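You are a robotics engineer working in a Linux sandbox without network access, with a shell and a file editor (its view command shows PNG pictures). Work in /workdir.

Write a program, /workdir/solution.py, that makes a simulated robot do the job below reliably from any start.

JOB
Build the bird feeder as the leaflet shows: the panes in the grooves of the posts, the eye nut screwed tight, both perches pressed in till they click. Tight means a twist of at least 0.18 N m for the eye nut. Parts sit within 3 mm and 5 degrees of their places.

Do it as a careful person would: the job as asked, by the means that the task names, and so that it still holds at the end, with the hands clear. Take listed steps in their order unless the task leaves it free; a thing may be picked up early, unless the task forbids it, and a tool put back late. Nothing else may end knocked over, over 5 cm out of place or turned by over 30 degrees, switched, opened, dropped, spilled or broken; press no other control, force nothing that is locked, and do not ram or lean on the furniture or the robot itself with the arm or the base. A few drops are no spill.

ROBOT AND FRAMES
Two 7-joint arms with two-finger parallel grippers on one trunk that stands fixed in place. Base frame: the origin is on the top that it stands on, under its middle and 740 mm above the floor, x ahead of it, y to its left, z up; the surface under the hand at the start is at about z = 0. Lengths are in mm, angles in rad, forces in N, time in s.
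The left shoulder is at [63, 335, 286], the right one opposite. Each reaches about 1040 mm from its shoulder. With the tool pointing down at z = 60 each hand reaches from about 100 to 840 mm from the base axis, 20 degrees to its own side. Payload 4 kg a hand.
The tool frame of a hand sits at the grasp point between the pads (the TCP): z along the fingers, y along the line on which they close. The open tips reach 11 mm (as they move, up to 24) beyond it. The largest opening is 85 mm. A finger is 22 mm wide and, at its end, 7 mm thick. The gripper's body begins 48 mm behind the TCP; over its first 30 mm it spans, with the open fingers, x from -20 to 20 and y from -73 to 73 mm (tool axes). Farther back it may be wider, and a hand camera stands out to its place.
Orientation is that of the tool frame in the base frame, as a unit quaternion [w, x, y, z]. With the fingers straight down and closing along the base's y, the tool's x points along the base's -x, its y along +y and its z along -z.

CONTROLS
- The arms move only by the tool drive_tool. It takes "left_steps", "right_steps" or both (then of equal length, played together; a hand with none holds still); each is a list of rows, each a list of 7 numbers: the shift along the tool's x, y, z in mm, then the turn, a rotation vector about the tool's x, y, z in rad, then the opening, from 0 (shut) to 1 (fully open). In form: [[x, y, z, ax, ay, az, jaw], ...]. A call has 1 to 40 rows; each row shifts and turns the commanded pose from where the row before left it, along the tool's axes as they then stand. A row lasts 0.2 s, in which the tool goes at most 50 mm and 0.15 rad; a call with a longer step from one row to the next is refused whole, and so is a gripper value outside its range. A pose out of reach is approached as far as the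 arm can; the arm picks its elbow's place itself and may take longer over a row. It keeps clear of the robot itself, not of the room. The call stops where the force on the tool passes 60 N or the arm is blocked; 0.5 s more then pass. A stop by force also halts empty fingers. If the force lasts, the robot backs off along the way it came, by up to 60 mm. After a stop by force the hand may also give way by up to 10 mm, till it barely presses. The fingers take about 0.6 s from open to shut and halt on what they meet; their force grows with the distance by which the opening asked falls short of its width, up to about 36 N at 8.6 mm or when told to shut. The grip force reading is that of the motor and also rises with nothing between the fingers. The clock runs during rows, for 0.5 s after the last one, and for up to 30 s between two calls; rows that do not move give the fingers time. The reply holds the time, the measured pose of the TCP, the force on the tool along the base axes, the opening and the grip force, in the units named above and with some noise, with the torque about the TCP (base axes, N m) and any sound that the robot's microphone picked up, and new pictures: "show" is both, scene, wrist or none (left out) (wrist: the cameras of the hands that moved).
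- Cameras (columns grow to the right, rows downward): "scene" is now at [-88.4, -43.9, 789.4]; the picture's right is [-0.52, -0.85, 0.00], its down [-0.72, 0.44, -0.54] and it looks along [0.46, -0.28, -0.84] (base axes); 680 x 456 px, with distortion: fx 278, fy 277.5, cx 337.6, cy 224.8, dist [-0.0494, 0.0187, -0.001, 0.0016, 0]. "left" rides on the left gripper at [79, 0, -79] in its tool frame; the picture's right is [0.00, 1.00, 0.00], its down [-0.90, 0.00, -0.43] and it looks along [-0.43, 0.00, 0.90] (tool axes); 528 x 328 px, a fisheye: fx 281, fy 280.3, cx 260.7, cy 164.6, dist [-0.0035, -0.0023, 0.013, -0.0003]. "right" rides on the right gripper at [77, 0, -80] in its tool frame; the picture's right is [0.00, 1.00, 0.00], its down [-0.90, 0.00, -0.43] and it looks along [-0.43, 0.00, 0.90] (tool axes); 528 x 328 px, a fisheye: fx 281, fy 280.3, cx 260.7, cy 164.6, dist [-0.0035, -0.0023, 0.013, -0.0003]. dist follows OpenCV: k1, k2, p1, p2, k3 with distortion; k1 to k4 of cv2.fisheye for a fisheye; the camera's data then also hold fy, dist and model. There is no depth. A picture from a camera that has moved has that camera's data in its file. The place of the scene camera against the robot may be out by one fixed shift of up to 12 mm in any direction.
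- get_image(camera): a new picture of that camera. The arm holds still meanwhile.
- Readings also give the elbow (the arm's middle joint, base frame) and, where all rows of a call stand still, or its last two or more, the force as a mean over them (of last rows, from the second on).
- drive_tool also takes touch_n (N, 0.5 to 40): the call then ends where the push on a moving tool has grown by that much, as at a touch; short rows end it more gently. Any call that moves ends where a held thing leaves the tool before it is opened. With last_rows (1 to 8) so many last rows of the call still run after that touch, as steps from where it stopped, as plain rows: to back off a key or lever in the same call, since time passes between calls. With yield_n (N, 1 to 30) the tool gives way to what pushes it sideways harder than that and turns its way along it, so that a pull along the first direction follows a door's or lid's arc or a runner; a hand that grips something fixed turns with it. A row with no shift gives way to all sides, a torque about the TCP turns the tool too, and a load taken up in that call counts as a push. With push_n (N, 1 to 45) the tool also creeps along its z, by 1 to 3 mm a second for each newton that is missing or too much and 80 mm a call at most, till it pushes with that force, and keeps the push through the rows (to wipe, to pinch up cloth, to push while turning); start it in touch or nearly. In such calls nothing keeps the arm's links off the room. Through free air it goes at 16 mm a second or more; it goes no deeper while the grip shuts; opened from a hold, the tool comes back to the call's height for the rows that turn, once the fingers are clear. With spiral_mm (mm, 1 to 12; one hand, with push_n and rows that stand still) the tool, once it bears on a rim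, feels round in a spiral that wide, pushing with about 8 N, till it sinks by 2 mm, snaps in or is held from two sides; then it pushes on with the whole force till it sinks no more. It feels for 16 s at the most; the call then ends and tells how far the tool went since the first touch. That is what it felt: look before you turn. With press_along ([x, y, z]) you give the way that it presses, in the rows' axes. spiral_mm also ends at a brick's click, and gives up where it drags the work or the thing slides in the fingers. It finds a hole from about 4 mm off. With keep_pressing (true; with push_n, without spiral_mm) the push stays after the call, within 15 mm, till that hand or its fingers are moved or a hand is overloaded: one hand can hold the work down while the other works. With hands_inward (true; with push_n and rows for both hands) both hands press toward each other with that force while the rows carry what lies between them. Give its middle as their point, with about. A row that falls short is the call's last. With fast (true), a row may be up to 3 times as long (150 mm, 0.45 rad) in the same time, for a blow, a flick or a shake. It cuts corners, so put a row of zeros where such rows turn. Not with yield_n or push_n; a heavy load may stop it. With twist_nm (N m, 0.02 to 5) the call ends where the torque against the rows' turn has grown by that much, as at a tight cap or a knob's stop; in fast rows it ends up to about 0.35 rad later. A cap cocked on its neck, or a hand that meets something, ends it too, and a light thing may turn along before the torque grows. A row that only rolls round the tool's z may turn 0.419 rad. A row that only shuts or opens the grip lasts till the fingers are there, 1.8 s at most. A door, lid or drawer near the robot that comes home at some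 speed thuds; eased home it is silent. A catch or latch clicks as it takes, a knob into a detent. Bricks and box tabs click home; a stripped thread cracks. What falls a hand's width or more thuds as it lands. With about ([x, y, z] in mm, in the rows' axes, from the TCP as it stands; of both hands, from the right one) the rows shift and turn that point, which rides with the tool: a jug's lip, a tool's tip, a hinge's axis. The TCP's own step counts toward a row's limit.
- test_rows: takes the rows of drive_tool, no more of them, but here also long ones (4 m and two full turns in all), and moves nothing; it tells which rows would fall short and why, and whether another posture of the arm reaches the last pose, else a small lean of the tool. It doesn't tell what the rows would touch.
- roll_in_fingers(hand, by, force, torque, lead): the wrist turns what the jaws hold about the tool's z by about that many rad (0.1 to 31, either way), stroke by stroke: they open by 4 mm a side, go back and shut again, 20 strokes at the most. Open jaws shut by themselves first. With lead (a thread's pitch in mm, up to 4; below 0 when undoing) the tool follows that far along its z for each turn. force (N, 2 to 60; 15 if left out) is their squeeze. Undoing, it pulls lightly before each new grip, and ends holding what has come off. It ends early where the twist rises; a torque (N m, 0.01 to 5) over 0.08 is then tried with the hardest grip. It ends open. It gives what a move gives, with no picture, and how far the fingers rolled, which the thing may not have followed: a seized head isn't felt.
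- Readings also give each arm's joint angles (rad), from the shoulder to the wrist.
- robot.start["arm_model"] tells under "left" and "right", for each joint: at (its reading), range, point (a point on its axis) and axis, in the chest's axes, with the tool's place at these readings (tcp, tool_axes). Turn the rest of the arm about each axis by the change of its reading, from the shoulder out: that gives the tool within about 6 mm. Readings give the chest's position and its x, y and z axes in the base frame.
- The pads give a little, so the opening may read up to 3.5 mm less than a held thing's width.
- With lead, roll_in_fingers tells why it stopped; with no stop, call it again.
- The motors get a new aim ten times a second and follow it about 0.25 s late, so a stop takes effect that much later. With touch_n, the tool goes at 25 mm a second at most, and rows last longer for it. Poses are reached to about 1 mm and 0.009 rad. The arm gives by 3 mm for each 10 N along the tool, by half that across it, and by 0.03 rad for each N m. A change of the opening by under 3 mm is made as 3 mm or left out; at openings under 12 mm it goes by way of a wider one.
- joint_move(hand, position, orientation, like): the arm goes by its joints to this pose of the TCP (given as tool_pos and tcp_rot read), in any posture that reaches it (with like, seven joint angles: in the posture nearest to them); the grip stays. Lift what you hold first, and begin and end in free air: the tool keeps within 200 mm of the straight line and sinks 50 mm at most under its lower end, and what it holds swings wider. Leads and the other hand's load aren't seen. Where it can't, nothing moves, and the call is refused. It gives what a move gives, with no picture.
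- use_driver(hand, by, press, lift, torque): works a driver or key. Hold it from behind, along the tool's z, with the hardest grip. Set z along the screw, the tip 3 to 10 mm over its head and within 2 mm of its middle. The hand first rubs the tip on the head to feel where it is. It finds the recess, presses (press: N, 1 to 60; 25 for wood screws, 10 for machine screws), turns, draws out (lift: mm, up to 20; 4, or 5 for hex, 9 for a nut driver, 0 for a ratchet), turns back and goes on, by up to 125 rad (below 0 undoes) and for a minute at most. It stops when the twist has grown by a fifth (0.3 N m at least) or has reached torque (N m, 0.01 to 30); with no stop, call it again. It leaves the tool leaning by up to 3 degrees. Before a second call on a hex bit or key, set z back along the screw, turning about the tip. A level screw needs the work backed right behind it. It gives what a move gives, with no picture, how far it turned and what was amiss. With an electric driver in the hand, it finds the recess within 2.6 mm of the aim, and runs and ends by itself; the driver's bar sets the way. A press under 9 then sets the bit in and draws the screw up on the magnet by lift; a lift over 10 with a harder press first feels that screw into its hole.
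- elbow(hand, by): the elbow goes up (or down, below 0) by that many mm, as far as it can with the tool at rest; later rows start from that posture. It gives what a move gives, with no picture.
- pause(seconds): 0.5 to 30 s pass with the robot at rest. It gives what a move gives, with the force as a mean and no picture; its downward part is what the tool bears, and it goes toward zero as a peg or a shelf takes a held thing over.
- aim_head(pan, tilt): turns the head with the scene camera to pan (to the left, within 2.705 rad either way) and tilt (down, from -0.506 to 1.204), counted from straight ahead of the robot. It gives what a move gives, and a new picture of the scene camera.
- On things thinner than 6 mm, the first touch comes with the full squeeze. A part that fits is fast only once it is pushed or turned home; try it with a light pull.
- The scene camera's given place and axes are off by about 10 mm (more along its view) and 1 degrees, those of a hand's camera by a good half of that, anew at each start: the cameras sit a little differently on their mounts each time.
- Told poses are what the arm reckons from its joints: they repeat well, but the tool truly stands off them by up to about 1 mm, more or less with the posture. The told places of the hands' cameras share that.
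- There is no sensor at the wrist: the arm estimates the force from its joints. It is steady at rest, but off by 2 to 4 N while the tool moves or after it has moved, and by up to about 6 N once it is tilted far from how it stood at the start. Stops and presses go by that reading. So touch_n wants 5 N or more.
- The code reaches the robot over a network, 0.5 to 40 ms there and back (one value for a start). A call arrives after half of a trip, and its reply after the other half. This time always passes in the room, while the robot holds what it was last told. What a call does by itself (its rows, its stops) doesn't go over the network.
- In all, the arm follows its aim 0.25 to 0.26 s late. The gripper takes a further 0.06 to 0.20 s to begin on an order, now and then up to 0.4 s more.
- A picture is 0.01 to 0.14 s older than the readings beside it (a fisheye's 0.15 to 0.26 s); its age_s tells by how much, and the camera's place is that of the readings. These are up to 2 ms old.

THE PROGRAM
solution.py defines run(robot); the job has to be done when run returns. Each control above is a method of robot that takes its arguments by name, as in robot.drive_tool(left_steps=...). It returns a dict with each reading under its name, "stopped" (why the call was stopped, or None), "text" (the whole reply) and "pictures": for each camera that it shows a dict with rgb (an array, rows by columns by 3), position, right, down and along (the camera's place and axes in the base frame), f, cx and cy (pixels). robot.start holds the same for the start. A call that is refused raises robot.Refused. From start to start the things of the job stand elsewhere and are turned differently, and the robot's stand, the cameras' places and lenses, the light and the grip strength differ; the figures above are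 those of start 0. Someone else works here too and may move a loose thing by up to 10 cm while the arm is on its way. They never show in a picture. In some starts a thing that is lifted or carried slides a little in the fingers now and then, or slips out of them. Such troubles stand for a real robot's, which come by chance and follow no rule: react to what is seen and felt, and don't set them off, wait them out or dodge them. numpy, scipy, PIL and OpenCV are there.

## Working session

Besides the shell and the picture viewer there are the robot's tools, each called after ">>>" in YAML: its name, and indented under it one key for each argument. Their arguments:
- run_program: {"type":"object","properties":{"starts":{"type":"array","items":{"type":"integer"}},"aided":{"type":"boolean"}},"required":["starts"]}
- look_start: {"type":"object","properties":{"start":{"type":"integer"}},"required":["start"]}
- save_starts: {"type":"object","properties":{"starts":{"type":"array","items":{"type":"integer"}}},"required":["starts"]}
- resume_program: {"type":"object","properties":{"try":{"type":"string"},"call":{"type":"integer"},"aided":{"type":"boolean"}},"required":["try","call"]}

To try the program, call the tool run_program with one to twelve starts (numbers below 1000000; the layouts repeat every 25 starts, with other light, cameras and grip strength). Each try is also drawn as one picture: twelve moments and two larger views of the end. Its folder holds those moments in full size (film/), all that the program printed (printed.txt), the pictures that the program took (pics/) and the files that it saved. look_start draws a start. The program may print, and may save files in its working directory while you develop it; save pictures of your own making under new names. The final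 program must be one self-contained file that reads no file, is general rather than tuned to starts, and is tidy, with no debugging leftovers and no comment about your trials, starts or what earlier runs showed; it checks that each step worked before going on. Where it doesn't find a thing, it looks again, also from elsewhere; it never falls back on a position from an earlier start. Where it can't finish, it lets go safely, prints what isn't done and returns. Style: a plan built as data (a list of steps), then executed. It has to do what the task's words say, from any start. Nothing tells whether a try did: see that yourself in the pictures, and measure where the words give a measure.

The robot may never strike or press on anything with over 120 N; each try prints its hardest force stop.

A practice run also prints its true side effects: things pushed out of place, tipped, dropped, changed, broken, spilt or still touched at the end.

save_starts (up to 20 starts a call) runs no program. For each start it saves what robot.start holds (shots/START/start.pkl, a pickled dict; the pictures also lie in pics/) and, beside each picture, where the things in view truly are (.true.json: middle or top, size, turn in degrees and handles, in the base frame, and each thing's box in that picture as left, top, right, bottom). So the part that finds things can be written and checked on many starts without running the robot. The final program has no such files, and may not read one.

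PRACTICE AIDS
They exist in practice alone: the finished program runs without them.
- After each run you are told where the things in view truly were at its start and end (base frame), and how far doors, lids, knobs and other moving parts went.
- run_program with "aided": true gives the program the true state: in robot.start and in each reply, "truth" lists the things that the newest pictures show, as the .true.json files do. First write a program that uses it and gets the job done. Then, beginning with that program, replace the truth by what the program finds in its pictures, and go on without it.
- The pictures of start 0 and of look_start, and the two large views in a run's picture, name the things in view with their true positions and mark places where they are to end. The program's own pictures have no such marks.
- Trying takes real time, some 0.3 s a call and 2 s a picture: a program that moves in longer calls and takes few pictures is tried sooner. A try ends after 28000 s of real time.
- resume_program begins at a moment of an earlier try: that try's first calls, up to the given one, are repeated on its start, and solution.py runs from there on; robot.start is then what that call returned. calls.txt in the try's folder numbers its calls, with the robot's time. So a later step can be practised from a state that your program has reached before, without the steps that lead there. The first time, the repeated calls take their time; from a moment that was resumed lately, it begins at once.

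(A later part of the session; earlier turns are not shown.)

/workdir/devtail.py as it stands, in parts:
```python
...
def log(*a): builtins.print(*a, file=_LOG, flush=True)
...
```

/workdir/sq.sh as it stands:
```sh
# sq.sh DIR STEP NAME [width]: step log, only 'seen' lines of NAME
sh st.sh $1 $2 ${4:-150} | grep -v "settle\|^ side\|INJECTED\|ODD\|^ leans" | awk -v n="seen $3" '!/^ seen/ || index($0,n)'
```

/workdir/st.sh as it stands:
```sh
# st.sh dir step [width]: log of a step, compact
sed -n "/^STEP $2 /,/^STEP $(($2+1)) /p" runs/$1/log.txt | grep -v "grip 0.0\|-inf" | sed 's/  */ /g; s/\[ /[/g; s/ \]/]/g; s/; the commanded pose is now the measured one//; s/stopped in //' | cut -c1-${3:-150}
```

>>> run_program:
  starts: [189,190,191,192,193,194,195,196,197,198]
  aided: true

```text
start 189: the program ran to its end; ended at 1087 s after 438 calls; force stops 0; side effects: none; picture: runs/056_start189/film.png
truly, at the start (base frame, mm): bird feeder floor middle [504.0, -190.0, 101.0], turned 89.0 degrees; seed cone middle [636.0, -15.0, 28.0], turned 89.0 degrees; grooved post middle [627.0, -599.0, 76.0], turned 91.0 degrees; feeder pane middle [421.0, -444.0, 58.0], turned 91.0 degrees; grooved post middle [626.0, -534.0, 76.0], turned 91.0 degrees; feeder pane middle [424.0, -568.0, 58.0], turned 91.0 degrees; grooved post middle [624.0, -469.0, 76.0], turned -179.0 degrees; feeder pane middle [521.0, -442.0, 58.0], turned 91.0 degrees; grooved post middle [623.0, -404.0, 76.0], turned 1.0 degrees; feeder pane middle [524.0, -566.0, 58.0], turned 91.0 degrees; feeder roof middle [472.0, 117.0, 42.0], turned 89.0 degrees; eye nut middle [500.0, -23.0, 27.0], turned 89.0 degrees; round perch middle [603.0, 121.0, 21.0], turned 89.0 degrees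; round perch middle [653.0, 120.0, 21.0], turned 89.0 degrees; cream parts board middle [520.0, -504.0, 13.0], turned 91.0 degrees; cream parts board middle [531.0, 76.0, 11.0], turned 89.0 degrees
truly, at the end (base frame, mm): bird feeder floor middle [506.0, -189.0, 101.0], turned 89.0 degrees; seed cone middle [507.0, -188.0, 38.0], turned 84.0 degrees; grooved post middle [551.0, -236.0, 68.0], turned 89.0 degrees; feeder pane middle [422.0, -445.0, 58.0], turned 91.0 degrees; grooved post middle [586.0, -523.0, 17.0], turned -8.0 degrees; feeder pane middle [424.0, -569.0, 58.0], turned 91.0 degrees; grooved post middle [553.0, -144.0, 68.0], turned 179.0 degrees; feeder pane middle [522.0, -443.0, 58.0], turned 91.0 degrees; grooved post middle [461.0, -142.0, 68.0], turned -91.0 degrees; feeder pane middle [524.0, -567.0, 58.0], turned 91.0 degrees; feeder roof middle [472.0, 117.0, 42.0], turned 89.0 degrees; eye nut middle [500.0, -23.0, 27.0], turned 89.0 degrees; round perch middle [603.0, 121.0, 21.0], turned 89.0 degrees; round perch middle [653.0, 120.0, 21.0], turned 89.0 degrees; teal t-shirt middle [264.0, -745.0, 44.0], its own corners (two of the hem, then the upper outer ends) [[257.0, -748.0, 33.0], [251.0, -743.0, 7.0], [325.0, -756.0, 6.0], [181.0, -777.0, 6.0]], the middle of its top edge [262.0, -804.0, 7.0], 15% lying open; cream parts board middle [520.0, -505.0, 13.0], turned 91.0 degrees
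GAVE UP at 9 set post 4 in its socket

start 190: the program ran to its end; ended at 2381 s after 1012 calls; force stops 0; side effects: none; picture: runs/056_start190/film.png
truly, at the start (base frame, mm): bird feeder floor middle [519.0, -231.0, 101.0], turned 97.0 degrees; seed cone middle [637.0, -27.0, 28.0], turned 88.0 degrees; grooved post middle [628.0, -605.0, 76.0], turned 88.0 degrees; feeder pane middle [431.0, -438.0, 58.0], turned 88.0 degrees; grooved post middle [631.0, -540.0, 76.0], turned 88.0 degrees; feeder pane middle [427.0, -562.0, 58.0], turned 88.0 degrees; grooved post middle [633.0, -475.0, 76.0], turned 178.0 degrees; feeder pane middle [531.0, -442.0, 58.0], turned 88.0 degrees; grooved post middle [635.0, -410.0, 76.0], turned -2.0 degrees; feeder pane middle [527.0, -566.0, 58.0], turned 88.0 degrees; feeder roof middle [476.0, 109.0, 42.0], turned 88.0 degrees; eye nut middle [502.0, -32.0, 27.0], turned 88.0 degrees; round perch middle [607.0, 110.0, 21.0], turned 88.0 degrees; round perch middle [657.0, 108.0, 21.0], turned 88.0 degrees; cream parts board middle [527.0, -504.0, 13.0], turned 88.0 degrees; leaflet middle [253.0, -216.0, 133.0], turned 88.0 degrees
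truly, at the end (base frame, mm): bird feeder floor middle [538.0, -174.0, 101.0], turned 99.0 degrees; seed cone middle [538.0, -174.0, 38.0], turned -166.0 degrees; grooved post middle [500.0, -228.0, 68.0], turned 9.0 degrees; feeder pane middle [563.0, -172.0, 64.0], turned 82.0 degrees; grooved post middle [591.0, -212.0, 68.0], turned 99.0 degrees; grooved post middle [576.0, -121.0, 68.0], turned -171.0 degrees; feeder pane middle [651.0, -274.0, 2.0], turned -81.0 degrees; grooved post middle [485.0, -136.0, 68.0], turned -80.0 degrees; feeder pane middle [493.0, -181.0, 80.0], turned -81.0 degrees; feeder roof middle [538.0, -175.0, 161.0], turned 100.0 degrees; eye nut middle [538.0, -174.0, 220.0], turned 91.0 degrees; round perch middle [431.0, -192.0, 27.0], turned 99.0 degrees; round perch middle [644.0, -157.0, 27.0], turned 99.0 degrees; teal t-shirt middle [264.0, -746.0, 44.0], its own corners (two of the hem, then the upper outer ends) [[257.0, -748.0, 33.0], [251.0, -743.0, 7.0], [325.0, -756.0, 6.0], [181.0, -777.0, 6.0]], the middle of its top edge [262.0, -804.0, 7.0], 15% lying open; splint basket middle [270.0, -752.0, 28.0], turned 90.0 degrees; cream parts board middle [563.0, -466.0, 13.0], turned 99.0 degrees
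GAVE UP at 13 slide pane 4 into its grooves
END after call 1011 cpu 471

start 191: the program ran to its end; ended at 1882 s after 918 calls; force stops 0; side effects: none; picture: runs/056_start191/film.png
truly, at the start (base frame, mm): bird feeder floor middle [513.0, -219.0, 101.0], turned 92.0 degrees; seed cone middle [627.0, -51.0, 28.0], turned 82.0 degrees; grooved post middle [622.0, -576.0, 76.0], turned 86.0 degrees; feeder pane middle [431.0, -403.0, 58.0], turned 86.0 degrees; grooved post middle [627.0, -512.0, 76.0], turned 86.0 degrees; feeder pane middle [423.0, -527.0, 58.0], turned 86.0 degrees; grooved post middle [631.0, -447.0, 76.0], turned 176.0 degrees; feeder pane middle [531.0, -410.0, 58.0], turned 86.0 degrees; grooved post middle [636.0, -382.0, 76.0], turned -4.0 degrees; feeder pane middle [522.0, -534.0, 58.0], turned 86.0 degrees; feeder roof middle [482.0, 101.0, 42.0], turned 82.0 degrees; eye nut middle [492.0, -42.0, 27.0], turned 82.0 degrees; round perch middle [612.0, 87.0, 21.0], turned 82.0 degrees; round perch middle [662.0, 80.0, 21.0], turned 82.0 degrees; cream parts board middle [536.0, 53.0, 11.0], turned 82.0 degrees; cream parts board middle [524.0, -472.0, 13.0], turned 86.0 degrees
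truly, at the end (base frame, mm): bird feeder floor middle [550.0, -217.0, 101.0], turned 74.0 degrees; seed cone middle [550.0, -217.0, 38.0], turned 25.0 degrees; grooved post middle [518.0, -160.0, 68.0], turned -106.0 degrees; feeder pane middle [543.0, -264.0, 74.0], turned -17.0 degrees; grooved post middle [569.0, -342.0, 31.0], turned 175.0 degrees; grooved post middle [493.0, -249.0, 68.0], turned -16.0 degrees; feeder pane middle [506.0, -205.0, 80.0], turned 74.0 degrees; feeder pane middle [598.0, -238.0, 74.0], turned 84.0 degrees; feeder roof middle [550.0, -217.0, 161.0], turned 74.0 degrees; eye nut middle [550.0, -217.0, 220.0], turned 74.0 degrees; round perch middle [654.0, -247.0, 27.0], turned 74.0 degrees; round perch middle [446.0, -187.0, 27.0], turned 74.0 degrees; teal t-shirt middle [264.0, -745.0, 44.0], its own corners (two of the hem, then the upper outer ends) [[257.0, -748.0, 33.0], [251.0, -743.0, 7.0], [325.0, -756.0, 6.0], [181.0, -777.0, 6.0]], the middle of its top edge [262.0, -804.0, 7.0], 15% lying open; cream parts board middle [524.0, -472.0, 13.0], turned 86.0 degrees; splint basket middle [270.0, -752.0, 28.0], turned 90.0 degrees; scrap tray middle [280.0, 315.0, 23.0], turned 90.0 degrees
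END after call 917 cpu 235

start 192: the program ran to its end; ended at 1076 s after 497 calls; force stops 0; side effects: none; picture: runs/056_start192/film.png
truly, at the start (base frame, mm): bird feeder floor middle [528.0, -230.0, 101.0], turned 100.0 degrees; seed cone middle [624.0, -35.0, 28.0], turned 80.0 degrees; grooved post middle [620.0, -610.0, 76.0], turned 90.0 degrees; feeder pane middle [418.0, -450.0, 58.0], turned 90.0 degrees; grooved post middle [620.0, -545.0, 76.0], turned 90.0 degrees; feeder pane middle [418.0, -574.0, 58.0], turned 90.0 degrees; grooved post middle [621.0, -480.0, 76.0], turned 180.0 degrees; feeder pane middle [518.0, -451.0, 58.0], turned 90.0 degrees; grooved post middle [621.0, -415.0, 76.0], turned 0.0 degrees; feeder pane middle [518.0, -575.0, 58.0], turned 90.0 degrees; feeder roof middle [485.0, 123.0, 42.0], turned 80.0 degrees; eye nut middle [489.0, -21.0, 27.0], turned 80.0 degrees; round perch middle [614.0, 104.0, 21.0], turned 80.0 degrees; round perch middle [664.0, 95.0, 21.0], turned 80.0 degrees; cream parts board middle [516.0, -513.0, 13.0], turned 90.0 degrees; leaflet middle [244.0, -229.0, 133.0], turned 92.0 degrees
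truly, at the end (base frame, mm): bird feeder floor middle [530.0, -229.0, 101.0], turned 100.0 degrees; seed cone middle [530.0, -229.0, 38.0], turned 71.0 degrees; grooved post middle [493.0, -283.0, 68.0], turned 10.0 degrees; feeder pane middle [485.0, -238.0, 80.0], turned 100.0 degrees; grooved post middle [583.0, -267.0, 68.0], turned 100.0 degrees; feeder pane middle [538.0, -275.0, 80.0], turned -170.0 degrees; grooved post middle [567.0, -176.0, 68.0], turned -170.0 degrees; feeder pane middle [575.0, -222.0, 80.0], turned 101.0 degrees; grooved post middle [476.0, -192.0, 68.0], turned -80.0 degrees; feeder roof middle [531.0, -229.0, 161.0], turned 100.0 degrees; eye nut middle [530.0, -229.0, 220.0], turned -90.0 degrees; round perch middle [423.0, -248.0, 27.0], turned 100.0 degrees; round perch middle [636.0, -210.0, 27.0], turned 100.0 degrees; teal t-shirt middle [264.0, -746.0, 44.0], its own corners (two of the hem, then the upper outer ends) [[257.0, -748.0, 33.0], [251.0, -743.0, 7.0], [325.0, -756.0, 6.0], [181.0, -777.0, 6.0]], the middle of its top edge [262.0, -804.0, 7.0], 15% lying open; cream parts board middle [516.0, -513.0, 13.0], turned 90.0 degrees; splint basket middle [270.0, -752.0, 28.0], turned 90.0 degrees
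END after call 496 cpu 121

start 193: the program ran to its end; ended at 1060 s after 512 calls; force stops 0; side effects: none; picture: runs/056_start193/film.png
truly, at the start (base frame, mm): bird feeder floor middle [522.0, -249.0, 101.0], turned 87.0 degrees; seed cone middle [631.0, -25.0, 28.0], turned 85.0 degrees; grooved post middle [632.0, -606.0, 76.0], turned 88.0 degrees; feeder pane middle [435.0, -439.0, 58.0], turned 88.0 degrees; grooved post middle [635.0, -541.0, 76.0], turned 88.0 degrees; feeder pane middle [431.0, -563.0, 58.0], turned 88.0 degrees; grooved post middle [637.0, -476.0, 76.0], turned 178.0 degrees; feeder pane middle [535.0, -442.0, 58.0], turned 88.0 degrees; grooved post middle [639.0, -411.0, 76.0], turned -2.0 degrees; feeder pane middle [531.0, -566.0, 58.0], turned 88.0 degrees; feeder roof middle [477.0, 118.0, 42.0], turned 85.0 degrees; eye nut middle [495.0, -24.0, 27.0], turned 85.0 degrees; round perch middle [607.0, 113.0, 21.0], turned 85.0 degrees; round perch middle [657.0, 109.0, 21.0], turned 85.0 degrees; cream parts board middle [533.0, 74.0, 11.0], turned 85.0 degrees; cream parts board middle [531.0, -504.0, 13.0], turned 88.0 degrees
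truly, at the end (base frame, mm): bird feeder floor middle [520.0, -248.0, 101.0], turned 88.0 degrees; seed cone middle [521.0, -249.0, 38.0], turned 52.0 degrees; grooved post middle [565.0, -296.0, 68.0], turned 88.0 degrees; feeder pane middle [567.0, -250.0, 80.0], turned -92.0 degrees; grooved post middle [472.0, -293.0, 68.0], turned -2.0 degrees; feeder pane middle [523.0, -202.0, 80.0], turned 178.0 degrees; grooved post middle [569.0, -204.0, 68.0], turned 178.0 degrees; feeder pane middle [475.0, -247.0, 80.0], turned 87.0 degrees; grooved post middle [477.0, -201.0, 68.0], turned -92.0 degrees; feeder pane middle [518.0, -294.0, 80.0], turned 178.0 degrees; feeder roof middle [520.0, -248.0, 161.0], turned 88.0 degrees; eye nut middle [520.0, -248.0, 220.0], turned -92.0 degrees; round perch middle [413.0, -244.0, 27.0], turned 88.0 degrees; round perch middle [628.0, -253.0, 27.0], turned 88.0 degrees; teal t-shirt middle [264.0, -746.0, 44.0], its own corners (two of the hem, then the upper outer ends) [[257.0, -748.0, 33.0], [251.0, -743.0, 7.0], [325.0, -756.0, 6.0], [181.0, -777.0, 6.0]], the middle of its top edge [262.0, -804.0, 7.0], 15% lying open; cream parts board middle [531.0, -504.0, 13.0], turned 88.0 degrees
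END after call 511 cpu 121

start 194: the program ran to its end; ended at 1110 s after 513 calls; force stops 0; side effects: none; picture: runs/056_start194/film.png
truly, at the start (base frame, mm): bird feeder floor middle [527.0, -245.0, 101.0], turned 99.0 degrees; seed cone middle [640.0, -31.0, 28.0], turned 89.0 degrees; grooved post middle [635.0, -613.0, 76.0], turned 90.0 degrees; feeder pane middle [432.0, -453.0, 58.0], turned 90.0 degrees; grooved post middle [635.0, -548.0, 76.0], turned 90.0 degrees; feeder pane middle [432.0, -577.0, 58.0], turned 90.0 degrees; grooved post middle [635.0, -483.0, 76.0], turned 180.0 degrees; feeder pane middle [532.0, -453.0, 58.0], turned 90.0 degrees; grooved post middle [635.0, -418.0, 76.0], turned 0.0 degrees; feeder pane middle [532.0, -577.0, 58.0], turned 90.0 degrees; feeder roof middle [477.0, 101.0, 42.0], turned 89.0 degrees; eye nut middle [505.0, -39.0, 27.0], turned 89.0 degrees; round perch middle [607.0, 104.0, 21.0], turned 89.0 degrees; round perch middle [657.0, 104.0, 21.0], turned 89.0 degrees; cream parts board middle [536.0, 60.0, 11.0], turned 89.0 degrees; cream parts board middle [530.0, -515.0, 13.0], turned 90.0 degrees
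truly, at the end (base frame, mm): bird feeder floor middle [526.0, -249.0, 101.0], turned 98.0 degrees; seed cone middle [526.0, -249.0, 38.0], turned 135.0 degrees; grooved post middle [487.0, -301.0, 68.0], turned 9.0 degrees; feeder pane middle [572.0, -242.0, 80.0], turned -82.0 degrees; grooved post middle [578.0, -288.0, 68.0], turned 98.0 degrees; feeder pane middle [532.0, -294.0, 80.0], turned -171.0 degrees; grooved post middle [565.0, -196.0, 68.0], turned -172.0 degrees; grooved post middle [474.0, -210.0, 68.0], turned -82.0 degrees; feeder pane middle [480.0, -255.0, 80.0], turned 98.0 degrees; feeder roof middle [526.0, -248.0, 161.0], turned 98.0 degrees; eye nut middle [526.0, -249.0, 220.0], turned 90.0 degrees; round perch middle [419.0, -264.0, 27.0], turned 98.0 degrees; round perch middle [633.0, -233.0, 27.0], turned 98.0 degrees; teal t-shirt middle [264.0, -746.0, 44.0], its own corners (two of the hem, then the upper outer ends) [[257.0, -748.0, 33.0], [251.0, -743.0, 7.0], [325.0, -756.0, 6.0], [181.0, -777.0, 6.0]], the middle of its top edge [262.0, -804.0, 7.0], 15% lying open; cream parts board middle [530.0, -515.0, 13.0], turned 90.0 degrees; splint basket middle [270.0, -752.0, 28.0], turned 90.0 degrees
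END after call 512 cpu 125

start 195: the program ran to its end; ended at 1448 s after 632 calls; force stops 0; side effects: none; picture: runs/056_start195/film.png
truly, at the start (base frame, mm): bird feeder floor middle [508.0, -267.0, 101.0], turned 100.0 degrees; seed cone middle [636.0, -22.0, 28.0], turned 87.0 degrees; grooved post middle [635.0, -613.0, 76.0], turned 90.0 degrees; feeder pane middle [432.0, -453.0, 58.0], turned 90.0 degrees; grooved post middle [635.0, -548.0, 76.0], turned 90.0 degrees; feeder pane middle [432.0, -577.0, 58.0], turned 90.0 degrees; grooved post middle [635.0, -482.0, 76.0], turned 180.0 degrees; feeder pane middle [532.0, -453.0, 58.0], turned 90.0 degrees; grooved post middle [635.0, -418.0, 76.0], turned 0.0 degrees; feeder pane middle [532.0, -577.0, 58.0], turned 90.0 degrees; feeder roof middle [479.0, 117.0, 42.0], turned 87.0 degrees; eye nut middle [501.0, -24.0, 27.0], turned 87.0 degrees; round perch middle [610.0, 114.0, 21.0], turned 87.0 degrees; round perch middle [660.0, 111.0, 21.0], turned 87.0 degrees; cream parts board middle [537.0, 74.0, 11.0], turned 87.0 degrees; cream parts board middle [530.0, -515.0, 13.0], turned 90.0 degrees
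truly, at the end (base frame, mm): bird feeder floor middle [512.0, -190.0, 101.0], turned 88.0 degrees; seed cone middle [512.0, -189.0, 38.0], turned 39.0 degrees; grooved post middle [464.0, -235.0, 68.0], turned -2.0 degrees; feeder pane middle [510.0, -236.0, 80.0], turned -1.0 degrees; grooved post middle [557.0, -237.0, 68.0], turned 88.0 degrees; grooved post middle [560.0, -145.0, 68.0], turned 178.0 degrees; feeder pane middle [558.0, -191.0, 80.0], turned -91.0 degrees; grooved post middle [467.0, -142.0, 68.0], turned -92.0 degrees; feeder pane middle [466.0, -189.0, 80.0], turned -92.0 degrees; feeder roof middle [511.0, -189.0, 161.0], turned 88.0 degrees; eye nut middle [512.0, -190.0, 220.0], turned -92.0 degrees; round perch middle [404.0, -186.0, 27.0], turned 88.0 degrees; round perch middle [620.0, -193.0, 27.0], turned 88.0 degrees; teal t-shirt middle [264.0, -745.0, 44.0], its own corners (two of the hem, then the upper outer ends) [[257.0, -748.0, 33.0], [251.0, -743.0, 7.0], [325.0, -756.0, 6.0], [181.0, -777.0, 6.0]], the middle of its top edge [262.0, -804.0, 7.0], 15% lying open; cream parts board middle [530.0, -515.0, 13.0], turned 90.0 degrees; splint basket middle [270.0, -752.0, 28.0], turned 90.0 degrees
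END after call 630 cpu 205

start 196: the program ran to its end; ended at 2089 s after 870 calls; force stops 0; side effects: none; picture: runs/056_start196/film.png
truly, at the start (base frame, mm): bird feeder floor middle [514.0, -242.0, 101.0], turned 84.0 degrees; seed cone middle [639.0, -13.0, 28.0], turned 89.0 degrees; grooved post middle [634.0, -596.0, 76.0], turned 92.0 degrees; feeder pane middle [425.0, -446.0, 58.0], turned 92.0 degrees; grooved post middle [632.0, -532.0, 76.0], turned 92.0 degrees; feeder pane middle [430.0, -570.0, 58.0], turned 92.0 degrees; grooved post middle [629.0, -467.0, 76.0], turned -178.0 degrees; feeder pane middle [525.0, -441.0, 58.0], turned 92.0 degrees; grooved post middle [626.0, -402.0, 76.0], turned 2.0 degrees; feeder pane middle [530.0, -565.0, 58.0], turned 92.0 degrees; feeder roof middle [478.0, 121.0, 42.0], turned 89.0 degrees; eye nut middle [504.0, -19.0, 27.0], turned 89.0 degrees; round perch middle [608.0, 123.0, 21.0], turned 89.0 degrees; round perch middle [658.0, 122.0, 21.0], turned 89.0 degrees; cream parts board middle [525.0, -503.0, 13.0], turned 92.0 degrees; leaflet middle [244.0, -253.0, 133.0], turned 86.0 degrees
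truly, at the end (base frame, mm): bird feeder floor middle [523.0, -181.0, 101.0], turned 84.0 degrees; seed cone middle [523.0, -181.0, 38.0], turned 47.0 degrees; grooved post middle [472.0, -222.0, 68.0], turned -6.0 degrees; feeder pane middle [527.0, -135.0, 80.0], turned -6.0 degrees; grooved post middle [564.0, -231.0, 68.0], turned 84.0 degrees; feeder pane middle [569.0, -185.0, 80.0], turned 84.0 degrees; grooved post middle [573.0, -140.0, 68.0], turned 175.0 degrees; feeder pane middle [518.0, -227.0, 80.0], turned -6.0 degrees; grooved post middle [482.0, -131.0, 68.0], turned -96.0 degrees; feeder pane middle [477.0, -177.0, 80.0], turned -96.0 degrees; feeder roof middle [523.0, -181.0, 161.0], turned 85.0 degrees; eye nut middle [523.0, -181.0, 220.0], turned 84.0 degrees; round perch middle [415.0, -170.0, 27.0], turned 84.0 degrees; round perch middle [630.0, -192.0, 27.0], turned 84.0 degrees; teal t-shirt middle [264.0, -745.0, 44.0], its own corners (two of the hem, then the upper outer ends) [[257.0, -748.0, 33.0], [251.0, -743.0, 7.0], [325.0, -756.0, 6.0], [181.0, -777.0, 6.0]], the middle of its top edge [262.0, -804.0, 7.0], 15% lying open; cream parts board middle [526.0, -505.0, 13.0], turned 92.0 degrees
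END after call 869 cpu 383

start 197: the program ran to its end; ended at 1374 s after 622 calls; force stops 0; side effects: none; picture: runs/056_start197/film.png
truly, at the start (base frame, mm): bird feeder floor middle [525.0, -189.0, 101.0], turned 84.0 degrees; seed cone middle [638.0, -4.0, 28.0], turned 91.0 degrees; grooved post middle [627.0, -609.0, 76.0], turned 89.0 degrees; feeder pane middle [427.0, -445.0, 58.0], turned 89.0 degrees; grooved post middle [628.0, -544.0, 76.0], turned 89.0 degrees; feeder pane middle [425.0, -569.0, 58.0], turned 89.0 degrees; grooved post middle [630.0, -479.0, 76.0], turned 179.0 degrees; feeder pane middle [527.0, -447.0, 58.0], turned 89.0 degrees; grooved post middle [631.0, -414.0, 76.0], turned -1.0 degrees; feeder pane middle [525.0, -571.0, 58.0], turned 89.0 degrees; feeder roof middle [471.0, 124.0, 42.0], turned 91.0 degrees; eye nut middle [503.0, -15.0, 27.0], turned 91.0 degrees; round perch middle [602.0, 131.0, 21.0], turned 91.0 degrees; round perch middle [652.0, 132.0, 21.0], turned 91.0 degrees; cream parts board middle [524.0, -509.0, 13.0], turned 89.0 degrees; cream parts board middle [531.0, 85.0, 11.0], turned 91.0 degrees
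truly, at the end (base frame, mm): bird feeder floor middle [525.0, -190.0, 101.0], turned 84.0 degrees; seed cone middle [525.0, -189.0, 38.0], turned 113.0 degrees; grooved post middle [475.0, -231.0, 68.0], turned -6.0 degrees; feeder pane middle [571.0, -195.0, 80.0], turned 84.0 degrees; grooved post middle [566.0, -241.0, 68.0], turned 86.0 degrees; feeder pane middle [521.0, -236.0, 80.0], turned 174.0 degrees; grooved post middle [576.0, -149.0, 68.0], turned 174.0 degrees; feeder pane middle [479.0, -185.0, 80.0], turned -96.0 degrees; grooved post middle [484.0, -139.0, 68.0], turned -96.0 degrees; feeder roof middle [526.0, -191.0, 161.0], turned -96.0 degrees; eye nut middle [525.0, -190.0, 220.0], turned 84.0 degrees; round perch middle [632.0, -201.0, 27.0], turned 84.0 degrees; round perch middle [418.0, -179.0, 27.0], turned -96.0 degrees; teal t-shirt middle [264.0, -746.0, 44.0], its own corners (two of the hem, then the upper outer ends) [[257.0, -748.0, 33.0], [251.0, -743.0, 7.0], [325.0, -756.0, 6.0], [181.0, -777.0, 6.0]], the middle of its top edge [262.0, -804.0, 7.0], 15% lying open; cream parts board middle [524.0, -509.0, 13.0], turned 89.0 degrees; splint basket middle [270.0, -752.0, 28.0], turned 90.0 degrees
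END after call 621 cpu 162

start 198: the program ran to its end; ended at 1202 s after 517 calls; force stops 0; side effects: none; picture: runs/056_start198/film.png
truly, at the start (base frame, mm): bird feeder floor middle [507.0, -185.0, 101.0], turned 87.0 degrees; seed cone middle [637.0, -16.0, 28.0], turned 90.0 degrees; grooved post middle [618.0, -606.0, 76.0], turned 88.0 degrees; feeder pane middle [420.0, -441.0, 58.0], turned 88.0 degrees; grooved post middle [620.0, -541.0, 76.0], turned 88.0 degrees; feeder pane middle [416.0, -565.0, 58.0], turned 88.0 degrees; grooved post middle [621.0, -476.0, 76.0], turned 178.0 degrees; feeder pane middle [519.0, -444.0, 58.0], turned 88.0 degrees; grooved post middle [623.0, -411.0, 76.0], turned -2.0 degrees; feeder pane middle [516.0, -568.0, 58.0], turned 88.0 degrees; feeder roof middle [471.0, 113.0, 42.0], turned 90.0 degrees; eye nut middle [502.0, -27.0, 27.0], turned 90.0 degrees; round perch middle [601.0, 119.0, 21.0], turned 90.0 degrees; round perch middle [651.0, 119.0, 21.0], turned 90.0 degrees; leaflet middle [250.0, -220.0, 133.0], turned 90.0 degrees; cream parts board middle [531.0, 73.0, 11.0], turned 90.0 degrees
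truly, at the end (base frame, mm): bird feeder floor middle [509.0, -164.0, 101.0], turned 87.0 degrees; seed cone middle [509.0, -163.0, 38.0], turned 77.0 degrees; grooved post middle [552.0, -213.0, 68.0], turned 86.0 degrees; feeder pane middle [507.0, -209.0, 80.0], turned 177.0 degrees; grooved post middle [460.0, -207.0, 68.0], turned -3.0 degrees; feeder pane middle [512.0, -118.0, 80.0], turned 177.0 degrees; grooved post middle [558.0, -121.0, 68.0], turned 176.0 degrees; feeder pane middle [463.0, -162.0, 80.0], turned -93.0 degrees; grooved post middle [465.0, -115.0, 68.0], turned -93.0 degrees; feeder pane middle [555.0, -167.0, 80.0], turned -93.0 degrees; feeder roof middle [509.0, -164.0, 161.0], turned 86.0 degrees; eye nut middle [509.0, -164.0, 220.0], turned -93.0 degrees; round perch middle [401.0, -157.0, 27.0], turned 87.0 degrees; round perch middle [617.0, -170.0, 27.0], turned 87.0 degrees; teal t-shirt middle [264.0, -745.0, 44.0], its own corners (two of the hem, then the upper outer ends) [[257.0, -748.0, 33.0], [251.0, -743.0, 7.0], [325.0, -756.0, 6.0], [181.0, -777.0, 6.0]], the middle of its top edge [262.0, -804.0, 7.0], 15% lying open; cream parts board middle [516.0, -506.0, 13.0], turned 88.0 degrees
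END after call 514 cpu 208
```

```bash
cd /workdir; cat > ov.sh <<'E'
for s in "$@"; do d=runs/$s; echo == $d; grep '^!!\|INJECT \|^STEP' $d/log.txt | grep -v INJECTED | awk '/^STEP/{s=$2;next}{print s": "$0}' | sed 's/ [0-9]* [0-9]* \[.*//; s/!! [^:]*: //' | uniq -c | sed 's/^ *1 //; s/^ *\([0-9]*\) \([0-9]*:\)/\1x \2/' | cut -c1-90 | paste -sd';'; done
E
sh ov.sh $(cd runs; ls -d 056_*); sh sq.sh 056_start189 9 post 160 | grep -v leaflet | head -50
```

```text
== runs/056_start189
7: INJECT post;2x 8: INJECT post;14x 9: no grip fits the post;9: !! GAVE UP at 9 set post 4 in its socket
== runs/056_start190
5: INJECT seed cone;9: INJECT post;2x 10: INJECT pane;12: the pane does not go in;13: the part slipped out of the fingers;13: the fingers missed the pane;13: the part slipped out of the fingers;6x 13: no grip fits the pane;5x 13: the fingers missed the pane;13: !! GAVE UP at 13 slide pane 4 into its grooves;14: the floor is not where it was;15: INJECT eye nut;15: the part slipped out of the fingers;20: !! END after call 1011 cpu 471
== runs/056_start191
5: INJECT seed cone;2x 7: INJECT post;3x 10: the pane does not go in;11: the part slipped out of the fingers;11: the pane does not seem to sit as it should;11: the floor is not where it was;15: INJECT eye nut;15: the part slipped out of the fingers;17: INJECT perch;20: !! END after call 917 cpu 235
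== runs/056_start192
5: INJECT seed cone;9: INJECT post;15: INJECT eye nut;17: INJECT perch;19: INJECT perch;20: !! END after call 496 cpu 121
== runs/056_start193
9: INJECT post;12: INJECT pane;14: INJECT roof;15: INJECT eye nut;15: the eye nut does not go in;20: !! END after call 511 cpu 121
== runs/056_start194
5: INJECT seed cone;10: INJECT pane;11: INJECT pane;13: INJECT pane;13: the part slipped out of the fingers;15: INJECT eye nut;20: !! END after call 512 cpu 125
== runs/056_start195
9: INJECT post;11: INJECT pane;12: the part slipped out of the fingers;12: INJECT pane;13: the pane is not where it was seen;5x 13: no grip fits the pane;13: the part slipped out of the fingers;14: the roof is not where it was seen;20: !! END after call 630 cpu 205
== runs/056_start196
5: INJECT seed cone;5: the seed cone is no longer between the pads;5: the part slipped out of the fingers;7: INJECT post;8: INJECT post;2x 10: INJECT pane;11: INJECT pane;2x 13: no grip fits the pane;2x 13: the fingers missed the pane;13: no grip fits the pane;15: INJECT eye nut;15: the fingers missed the eye nut;2x 15: the part slipped out of the fingers;17: INJECT perch;17: the part slipped out of the fingers;19: INJECT perch;20: !! END after call 869 cpu 383
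== runs/056_start197
5: the part slipped out of the fingers;6: INJECT post;8: INJECT post;12: INJECT pane;14: INJECT roof;15: INJECT eye nut;9x 15: the right hand did not get where it was sent;2x 17: INJECT perch;20: !! END after call 621 cpu 162
== runs/056_start198
3: the views of the board do not agree;11: INJECT pane;2x 13: no grip fits the pane;2x 17: INJECT perch;20: !! END after call 514 cpu 208
STEP 9 set post 4 in its socket after call 200 t 458.1 cpu 62
 drag [-10.38 -17.1 -0.01] [588.33 -518.34 52.93] [180. -25. -150.]
 [207 t484] touch [588.5, -517.9, 52.3] f [-1.0, -1.0, 0.6] m [0.05, -0.28, 0.22] row 16 (right hand)
 bears 6.6 [0.67 0.44 -0.93] [-2.6 -0.3 6.1]
 dragged [-6.03 -13.16 -0.43] [2.9 4.4 7.1]
!! set post 4 in its socket: no grip fits the post
 seen post v[61, 62, 63] 0.85 moved [-0.55 1.93 0.6] [1.3 0.5 -0.2] -> [596.41 -454.7 18.69] [91. -0.2 -7.5]
 drag [-10.38 -17.1 -0.01] [588.31 -518.93 53.44] [180. -25. -150.]
 elbow 43.55 7.65 [576.5 -457.9 248.8] [-179.9 -3.3 100.1] [576.73 -458.22 249.18] [-180. -3.5 100.3]
 elbow 8.42 3.7 [585. -499.6 127.7] [163.6 -2.4 -70.8] [584.89 -499.57 127.4] [163.5 -2.3 -71.]
 [225 t531] touch [588.2, -519.2, 52.5] f [-0.3, 0.0, 0.0] m [-0.14, -0.25, 0.13] row 16 (right hand)
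 bears 6.3 [0.29 -0.37 -1.34] [-1.2 0.5 4.5]
 dragged [-8.31 -15.57 -1.04] [1.4 3.9 6.3]
!! set post 4 in its socket: no grip fits the post
 seen post v[64, 65, 66] 0.83 moved [0.16 -0.08 -0.07] [-0.1 -0.1 0.1] -> [596.58 -454.65 18.62] [90.9 -0.3 -7.6]
 drag [-10.38 -17.1 -0.01] [588.34 -518.85 53.47] [180. -25. -150.]
 elbow 8.3 3.28 [585.5 -500.7 127.5] [163.3 -2.2 -70.9] [584.94 -500.08 127.32] [163.3 -2.2 -71.]
 [242 t576] touch [588.9, -517.8, 52.5] f [-1.0, -0.7, 1.4] m [0.0, -0.36, 0.03] row 16 (right hand)
 bears 7.8 [0.86 0.85 -1.37] [-2.7 -0.2 7.1]
 dragged [-6.84 -13.25 -0.97] [1.7 4.5 6.7]
!! set post 4 in its socket: no grip fits the post
 seen post v[67, 68, 69] 0.85 moved [-0.04 -0.25 0.41] [-0.1 0. -0.] -> [596.49 -455.04 18.36] [90.9 -0.3 -7.6]
 drag [-10.38 -17.1 -0.01] [588.3 -519.26 53.28] [180. -25. -150.]
 elbow 8.34 3.71 [585.5 -500.6 127.3] [163.4 -2.3 -71.] [584.81 -500.25 127.16] [163.3 -2.3 -71.]
 [259 t620] touch [588.5, -520.2, 52.1] f [-0.6, -0.4, 0.2] m [-0.11, -0.16, 0.17] row 16 (right hand)
 bears 7.4 [0.5 -1.24 -1.48] [-2.1 0.4 7.5]
 dragged [-7. -14.94 -0.98] [2.3 5.1 6.6]
!! set post 4 in its socket: no grip fits the post
 seen post v[70, 71, 72] 0.84 moved [0.06 -0.25 0.] [-0.1 -0.1 -0.1] -> [596.54 -455.05 18.11] [90.8 -0.2 -7.7]
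 drag [-10.38 -17.1 -0.01] [588.25 -519.26 53.14] [180. -25. -150.]
 elbow 8.18 4.0 [576.9 -459. 249.] [-179.9 -3.7 100.2] [576.88 -459.05 249.16] [180. -3.5 100.2]
 elbow 13.9 5.25 [585.3 -500. 127.1] [163.4 -2.4 -71.] [584.99 -500.17 127.19] [163.4 -2.4 -71.]
 [277 t666] touch [588.1, -519.4, 52.6] f [0.2, -0.6, 0.8] m [0.0, -0.11, 0.09] row 16 (right hand)
 bears 6.9 [0.75 -0.24 -1.04] [-1. 0.1 6.5]
 dragged [-7.65 -15.44 -0.74] [2.3 5.1 6.]
!! set post 4 in its socket: no grip fits the post
 seen post v[73, 74, 75] 0.84 moved [0.07 0.07 0.31] [-0. 0. -0.3] -> [596.57 -455.37 18.18] [90.8 0.1 -7.6]
 drag [-10.38 -17.1 -0.01] [588.32 -519.57 53.2] [180. -25. -150.]
 elbow 9.53 5.2 [584.5 -500.4 127.5] [163.4 -2.1 -71.2] [584.9 -500.51 127.35] [163.4 -2.2 -71.1]
 bears 6.9 [-0.42 0.27 -1.] [-2.7 0.3 6.3]
 dragged [-6.82 -13.03 -0.9] [1.9 6.4 7.1]
!! set post 4 in its socket: no grip fits the post
 seen post v[76, 77, 78] 0.84 moved [-0.16 0.02 0.18] [0. 0. -0.1] -> [596.39 -455.53 18.19] [90.8 0.2 -7.6]
 drag [-10.38 -17.1 -0.01] [588.14 -519.73 53.18] [180. -25. -150.]
 elbow 9.39 4.66 [584.7 -500.8 127.3] [163.5 -2.2 -71.] [584.56 -500.8 127.11] [163.4 -2.3 -71.]
 [311 t755] touch [588.4, -519.6, 52.5] f [0.7, -0.4, -0.1] m [-0.09, -0.11, 0.05] row 16 (right hand)
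 bears 7.1 [0.66 -0.07 -1.28] [-0.3 0.1 5.6]
 dragged [-7.04 -14.67 -0.88] [3.1 3.6 6.9]
!! set post 4 in its socket: no grip fits the post
 seen post v[79, 80, 81] 0.82 moved [-0.08 0.09 0.26] [0.1 -0. 0.2] -> [596.27 -455.77 18.28] [90.9 0. -7.7]
```

```bash
cd /workdir; ls; ls runs | tail -15; wc -l src/*
```

```text
a0.py
ba0.py
ba1.py
build.py
c1.py
c2.py
c3.py
cal0.pkl
colours.pkl
delta0_L.npy
delta0_R.npy
dev.py
devstate.py
devtail.py
dims.py
drops.pkl
drops2.pkl
drops_nut.pkl
dropsim.py
ds2.py
e1.py
e2.py
e3.py
e4.py
e5.py
e6.py
e7.py
ed.py
geo.py
lay.py
lg.sh
lg2.sh
lib0.py
lint.py
log.txt
m2.py
m3.py
m4.py
m4_cone.pkl
m4_nut.pkl
m4_pane.pkl
m4_paneA.pkl
m4_perch.pkl
m4_post.pkl
m4_roof.pkl
m5.py
m6.out
m6.py
m6_all.txt
m6_cone.pkl
m6_nut.pkl
m6_pane.pkl
m6_pane_old.pkl
m6_perch.pkl
m6_post.pkl
m6_roof.pkl
m7.py
mock.py
mont.py
mounts12.pkl
old
ov.sh
pics
rd.py
runs
shots
solution.py
sq.sh
src
st.sh
start0
t1.py
t10.py
t11.py
t12.py
t13.py
t14.py
t15.py
t16.py
t17.py
t18.py
t19.py
t2.py
t20.py
t21.py
t22.py
t23.py
t24.py
t25.py
t26.py
t27.py
t28.py
t29.py
t3.py
t30.py
t31.py
t32.py
t33.py
t4.py
t40.py
t41.py
t42.py
t43.py
t44.py
t45.py
t46.py
t5.py
t6.py
t7.py
t8.py
t9.py
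tr.py
tt.py
v
vv.py
why.py
x1.py
x2.py
x3.py
x4.py
x5.py
x5a.py
x6.py
x7.py
x7b.py
x8.py
x9.py
055_start182
055_start183
055_start185
055_start187
055_start188
056_start189
056_start190
056_start191
056_start192
056_start193
056_start194
056_start195
056_start196
056_start197
056_start198
   227 src/10_geometry.py
   193 src/20_parts.py
   143 src/25_kinds.py
   283 src/30_vision.py
   164 src/35_search.py
   184 src/40_arm.py
   250 src/50_bench.py
   307 src/55_looking.py
   514 src/60_handling.py
   176 src/70_steps.py
    47 src/80_plan.py
  2488 total
```

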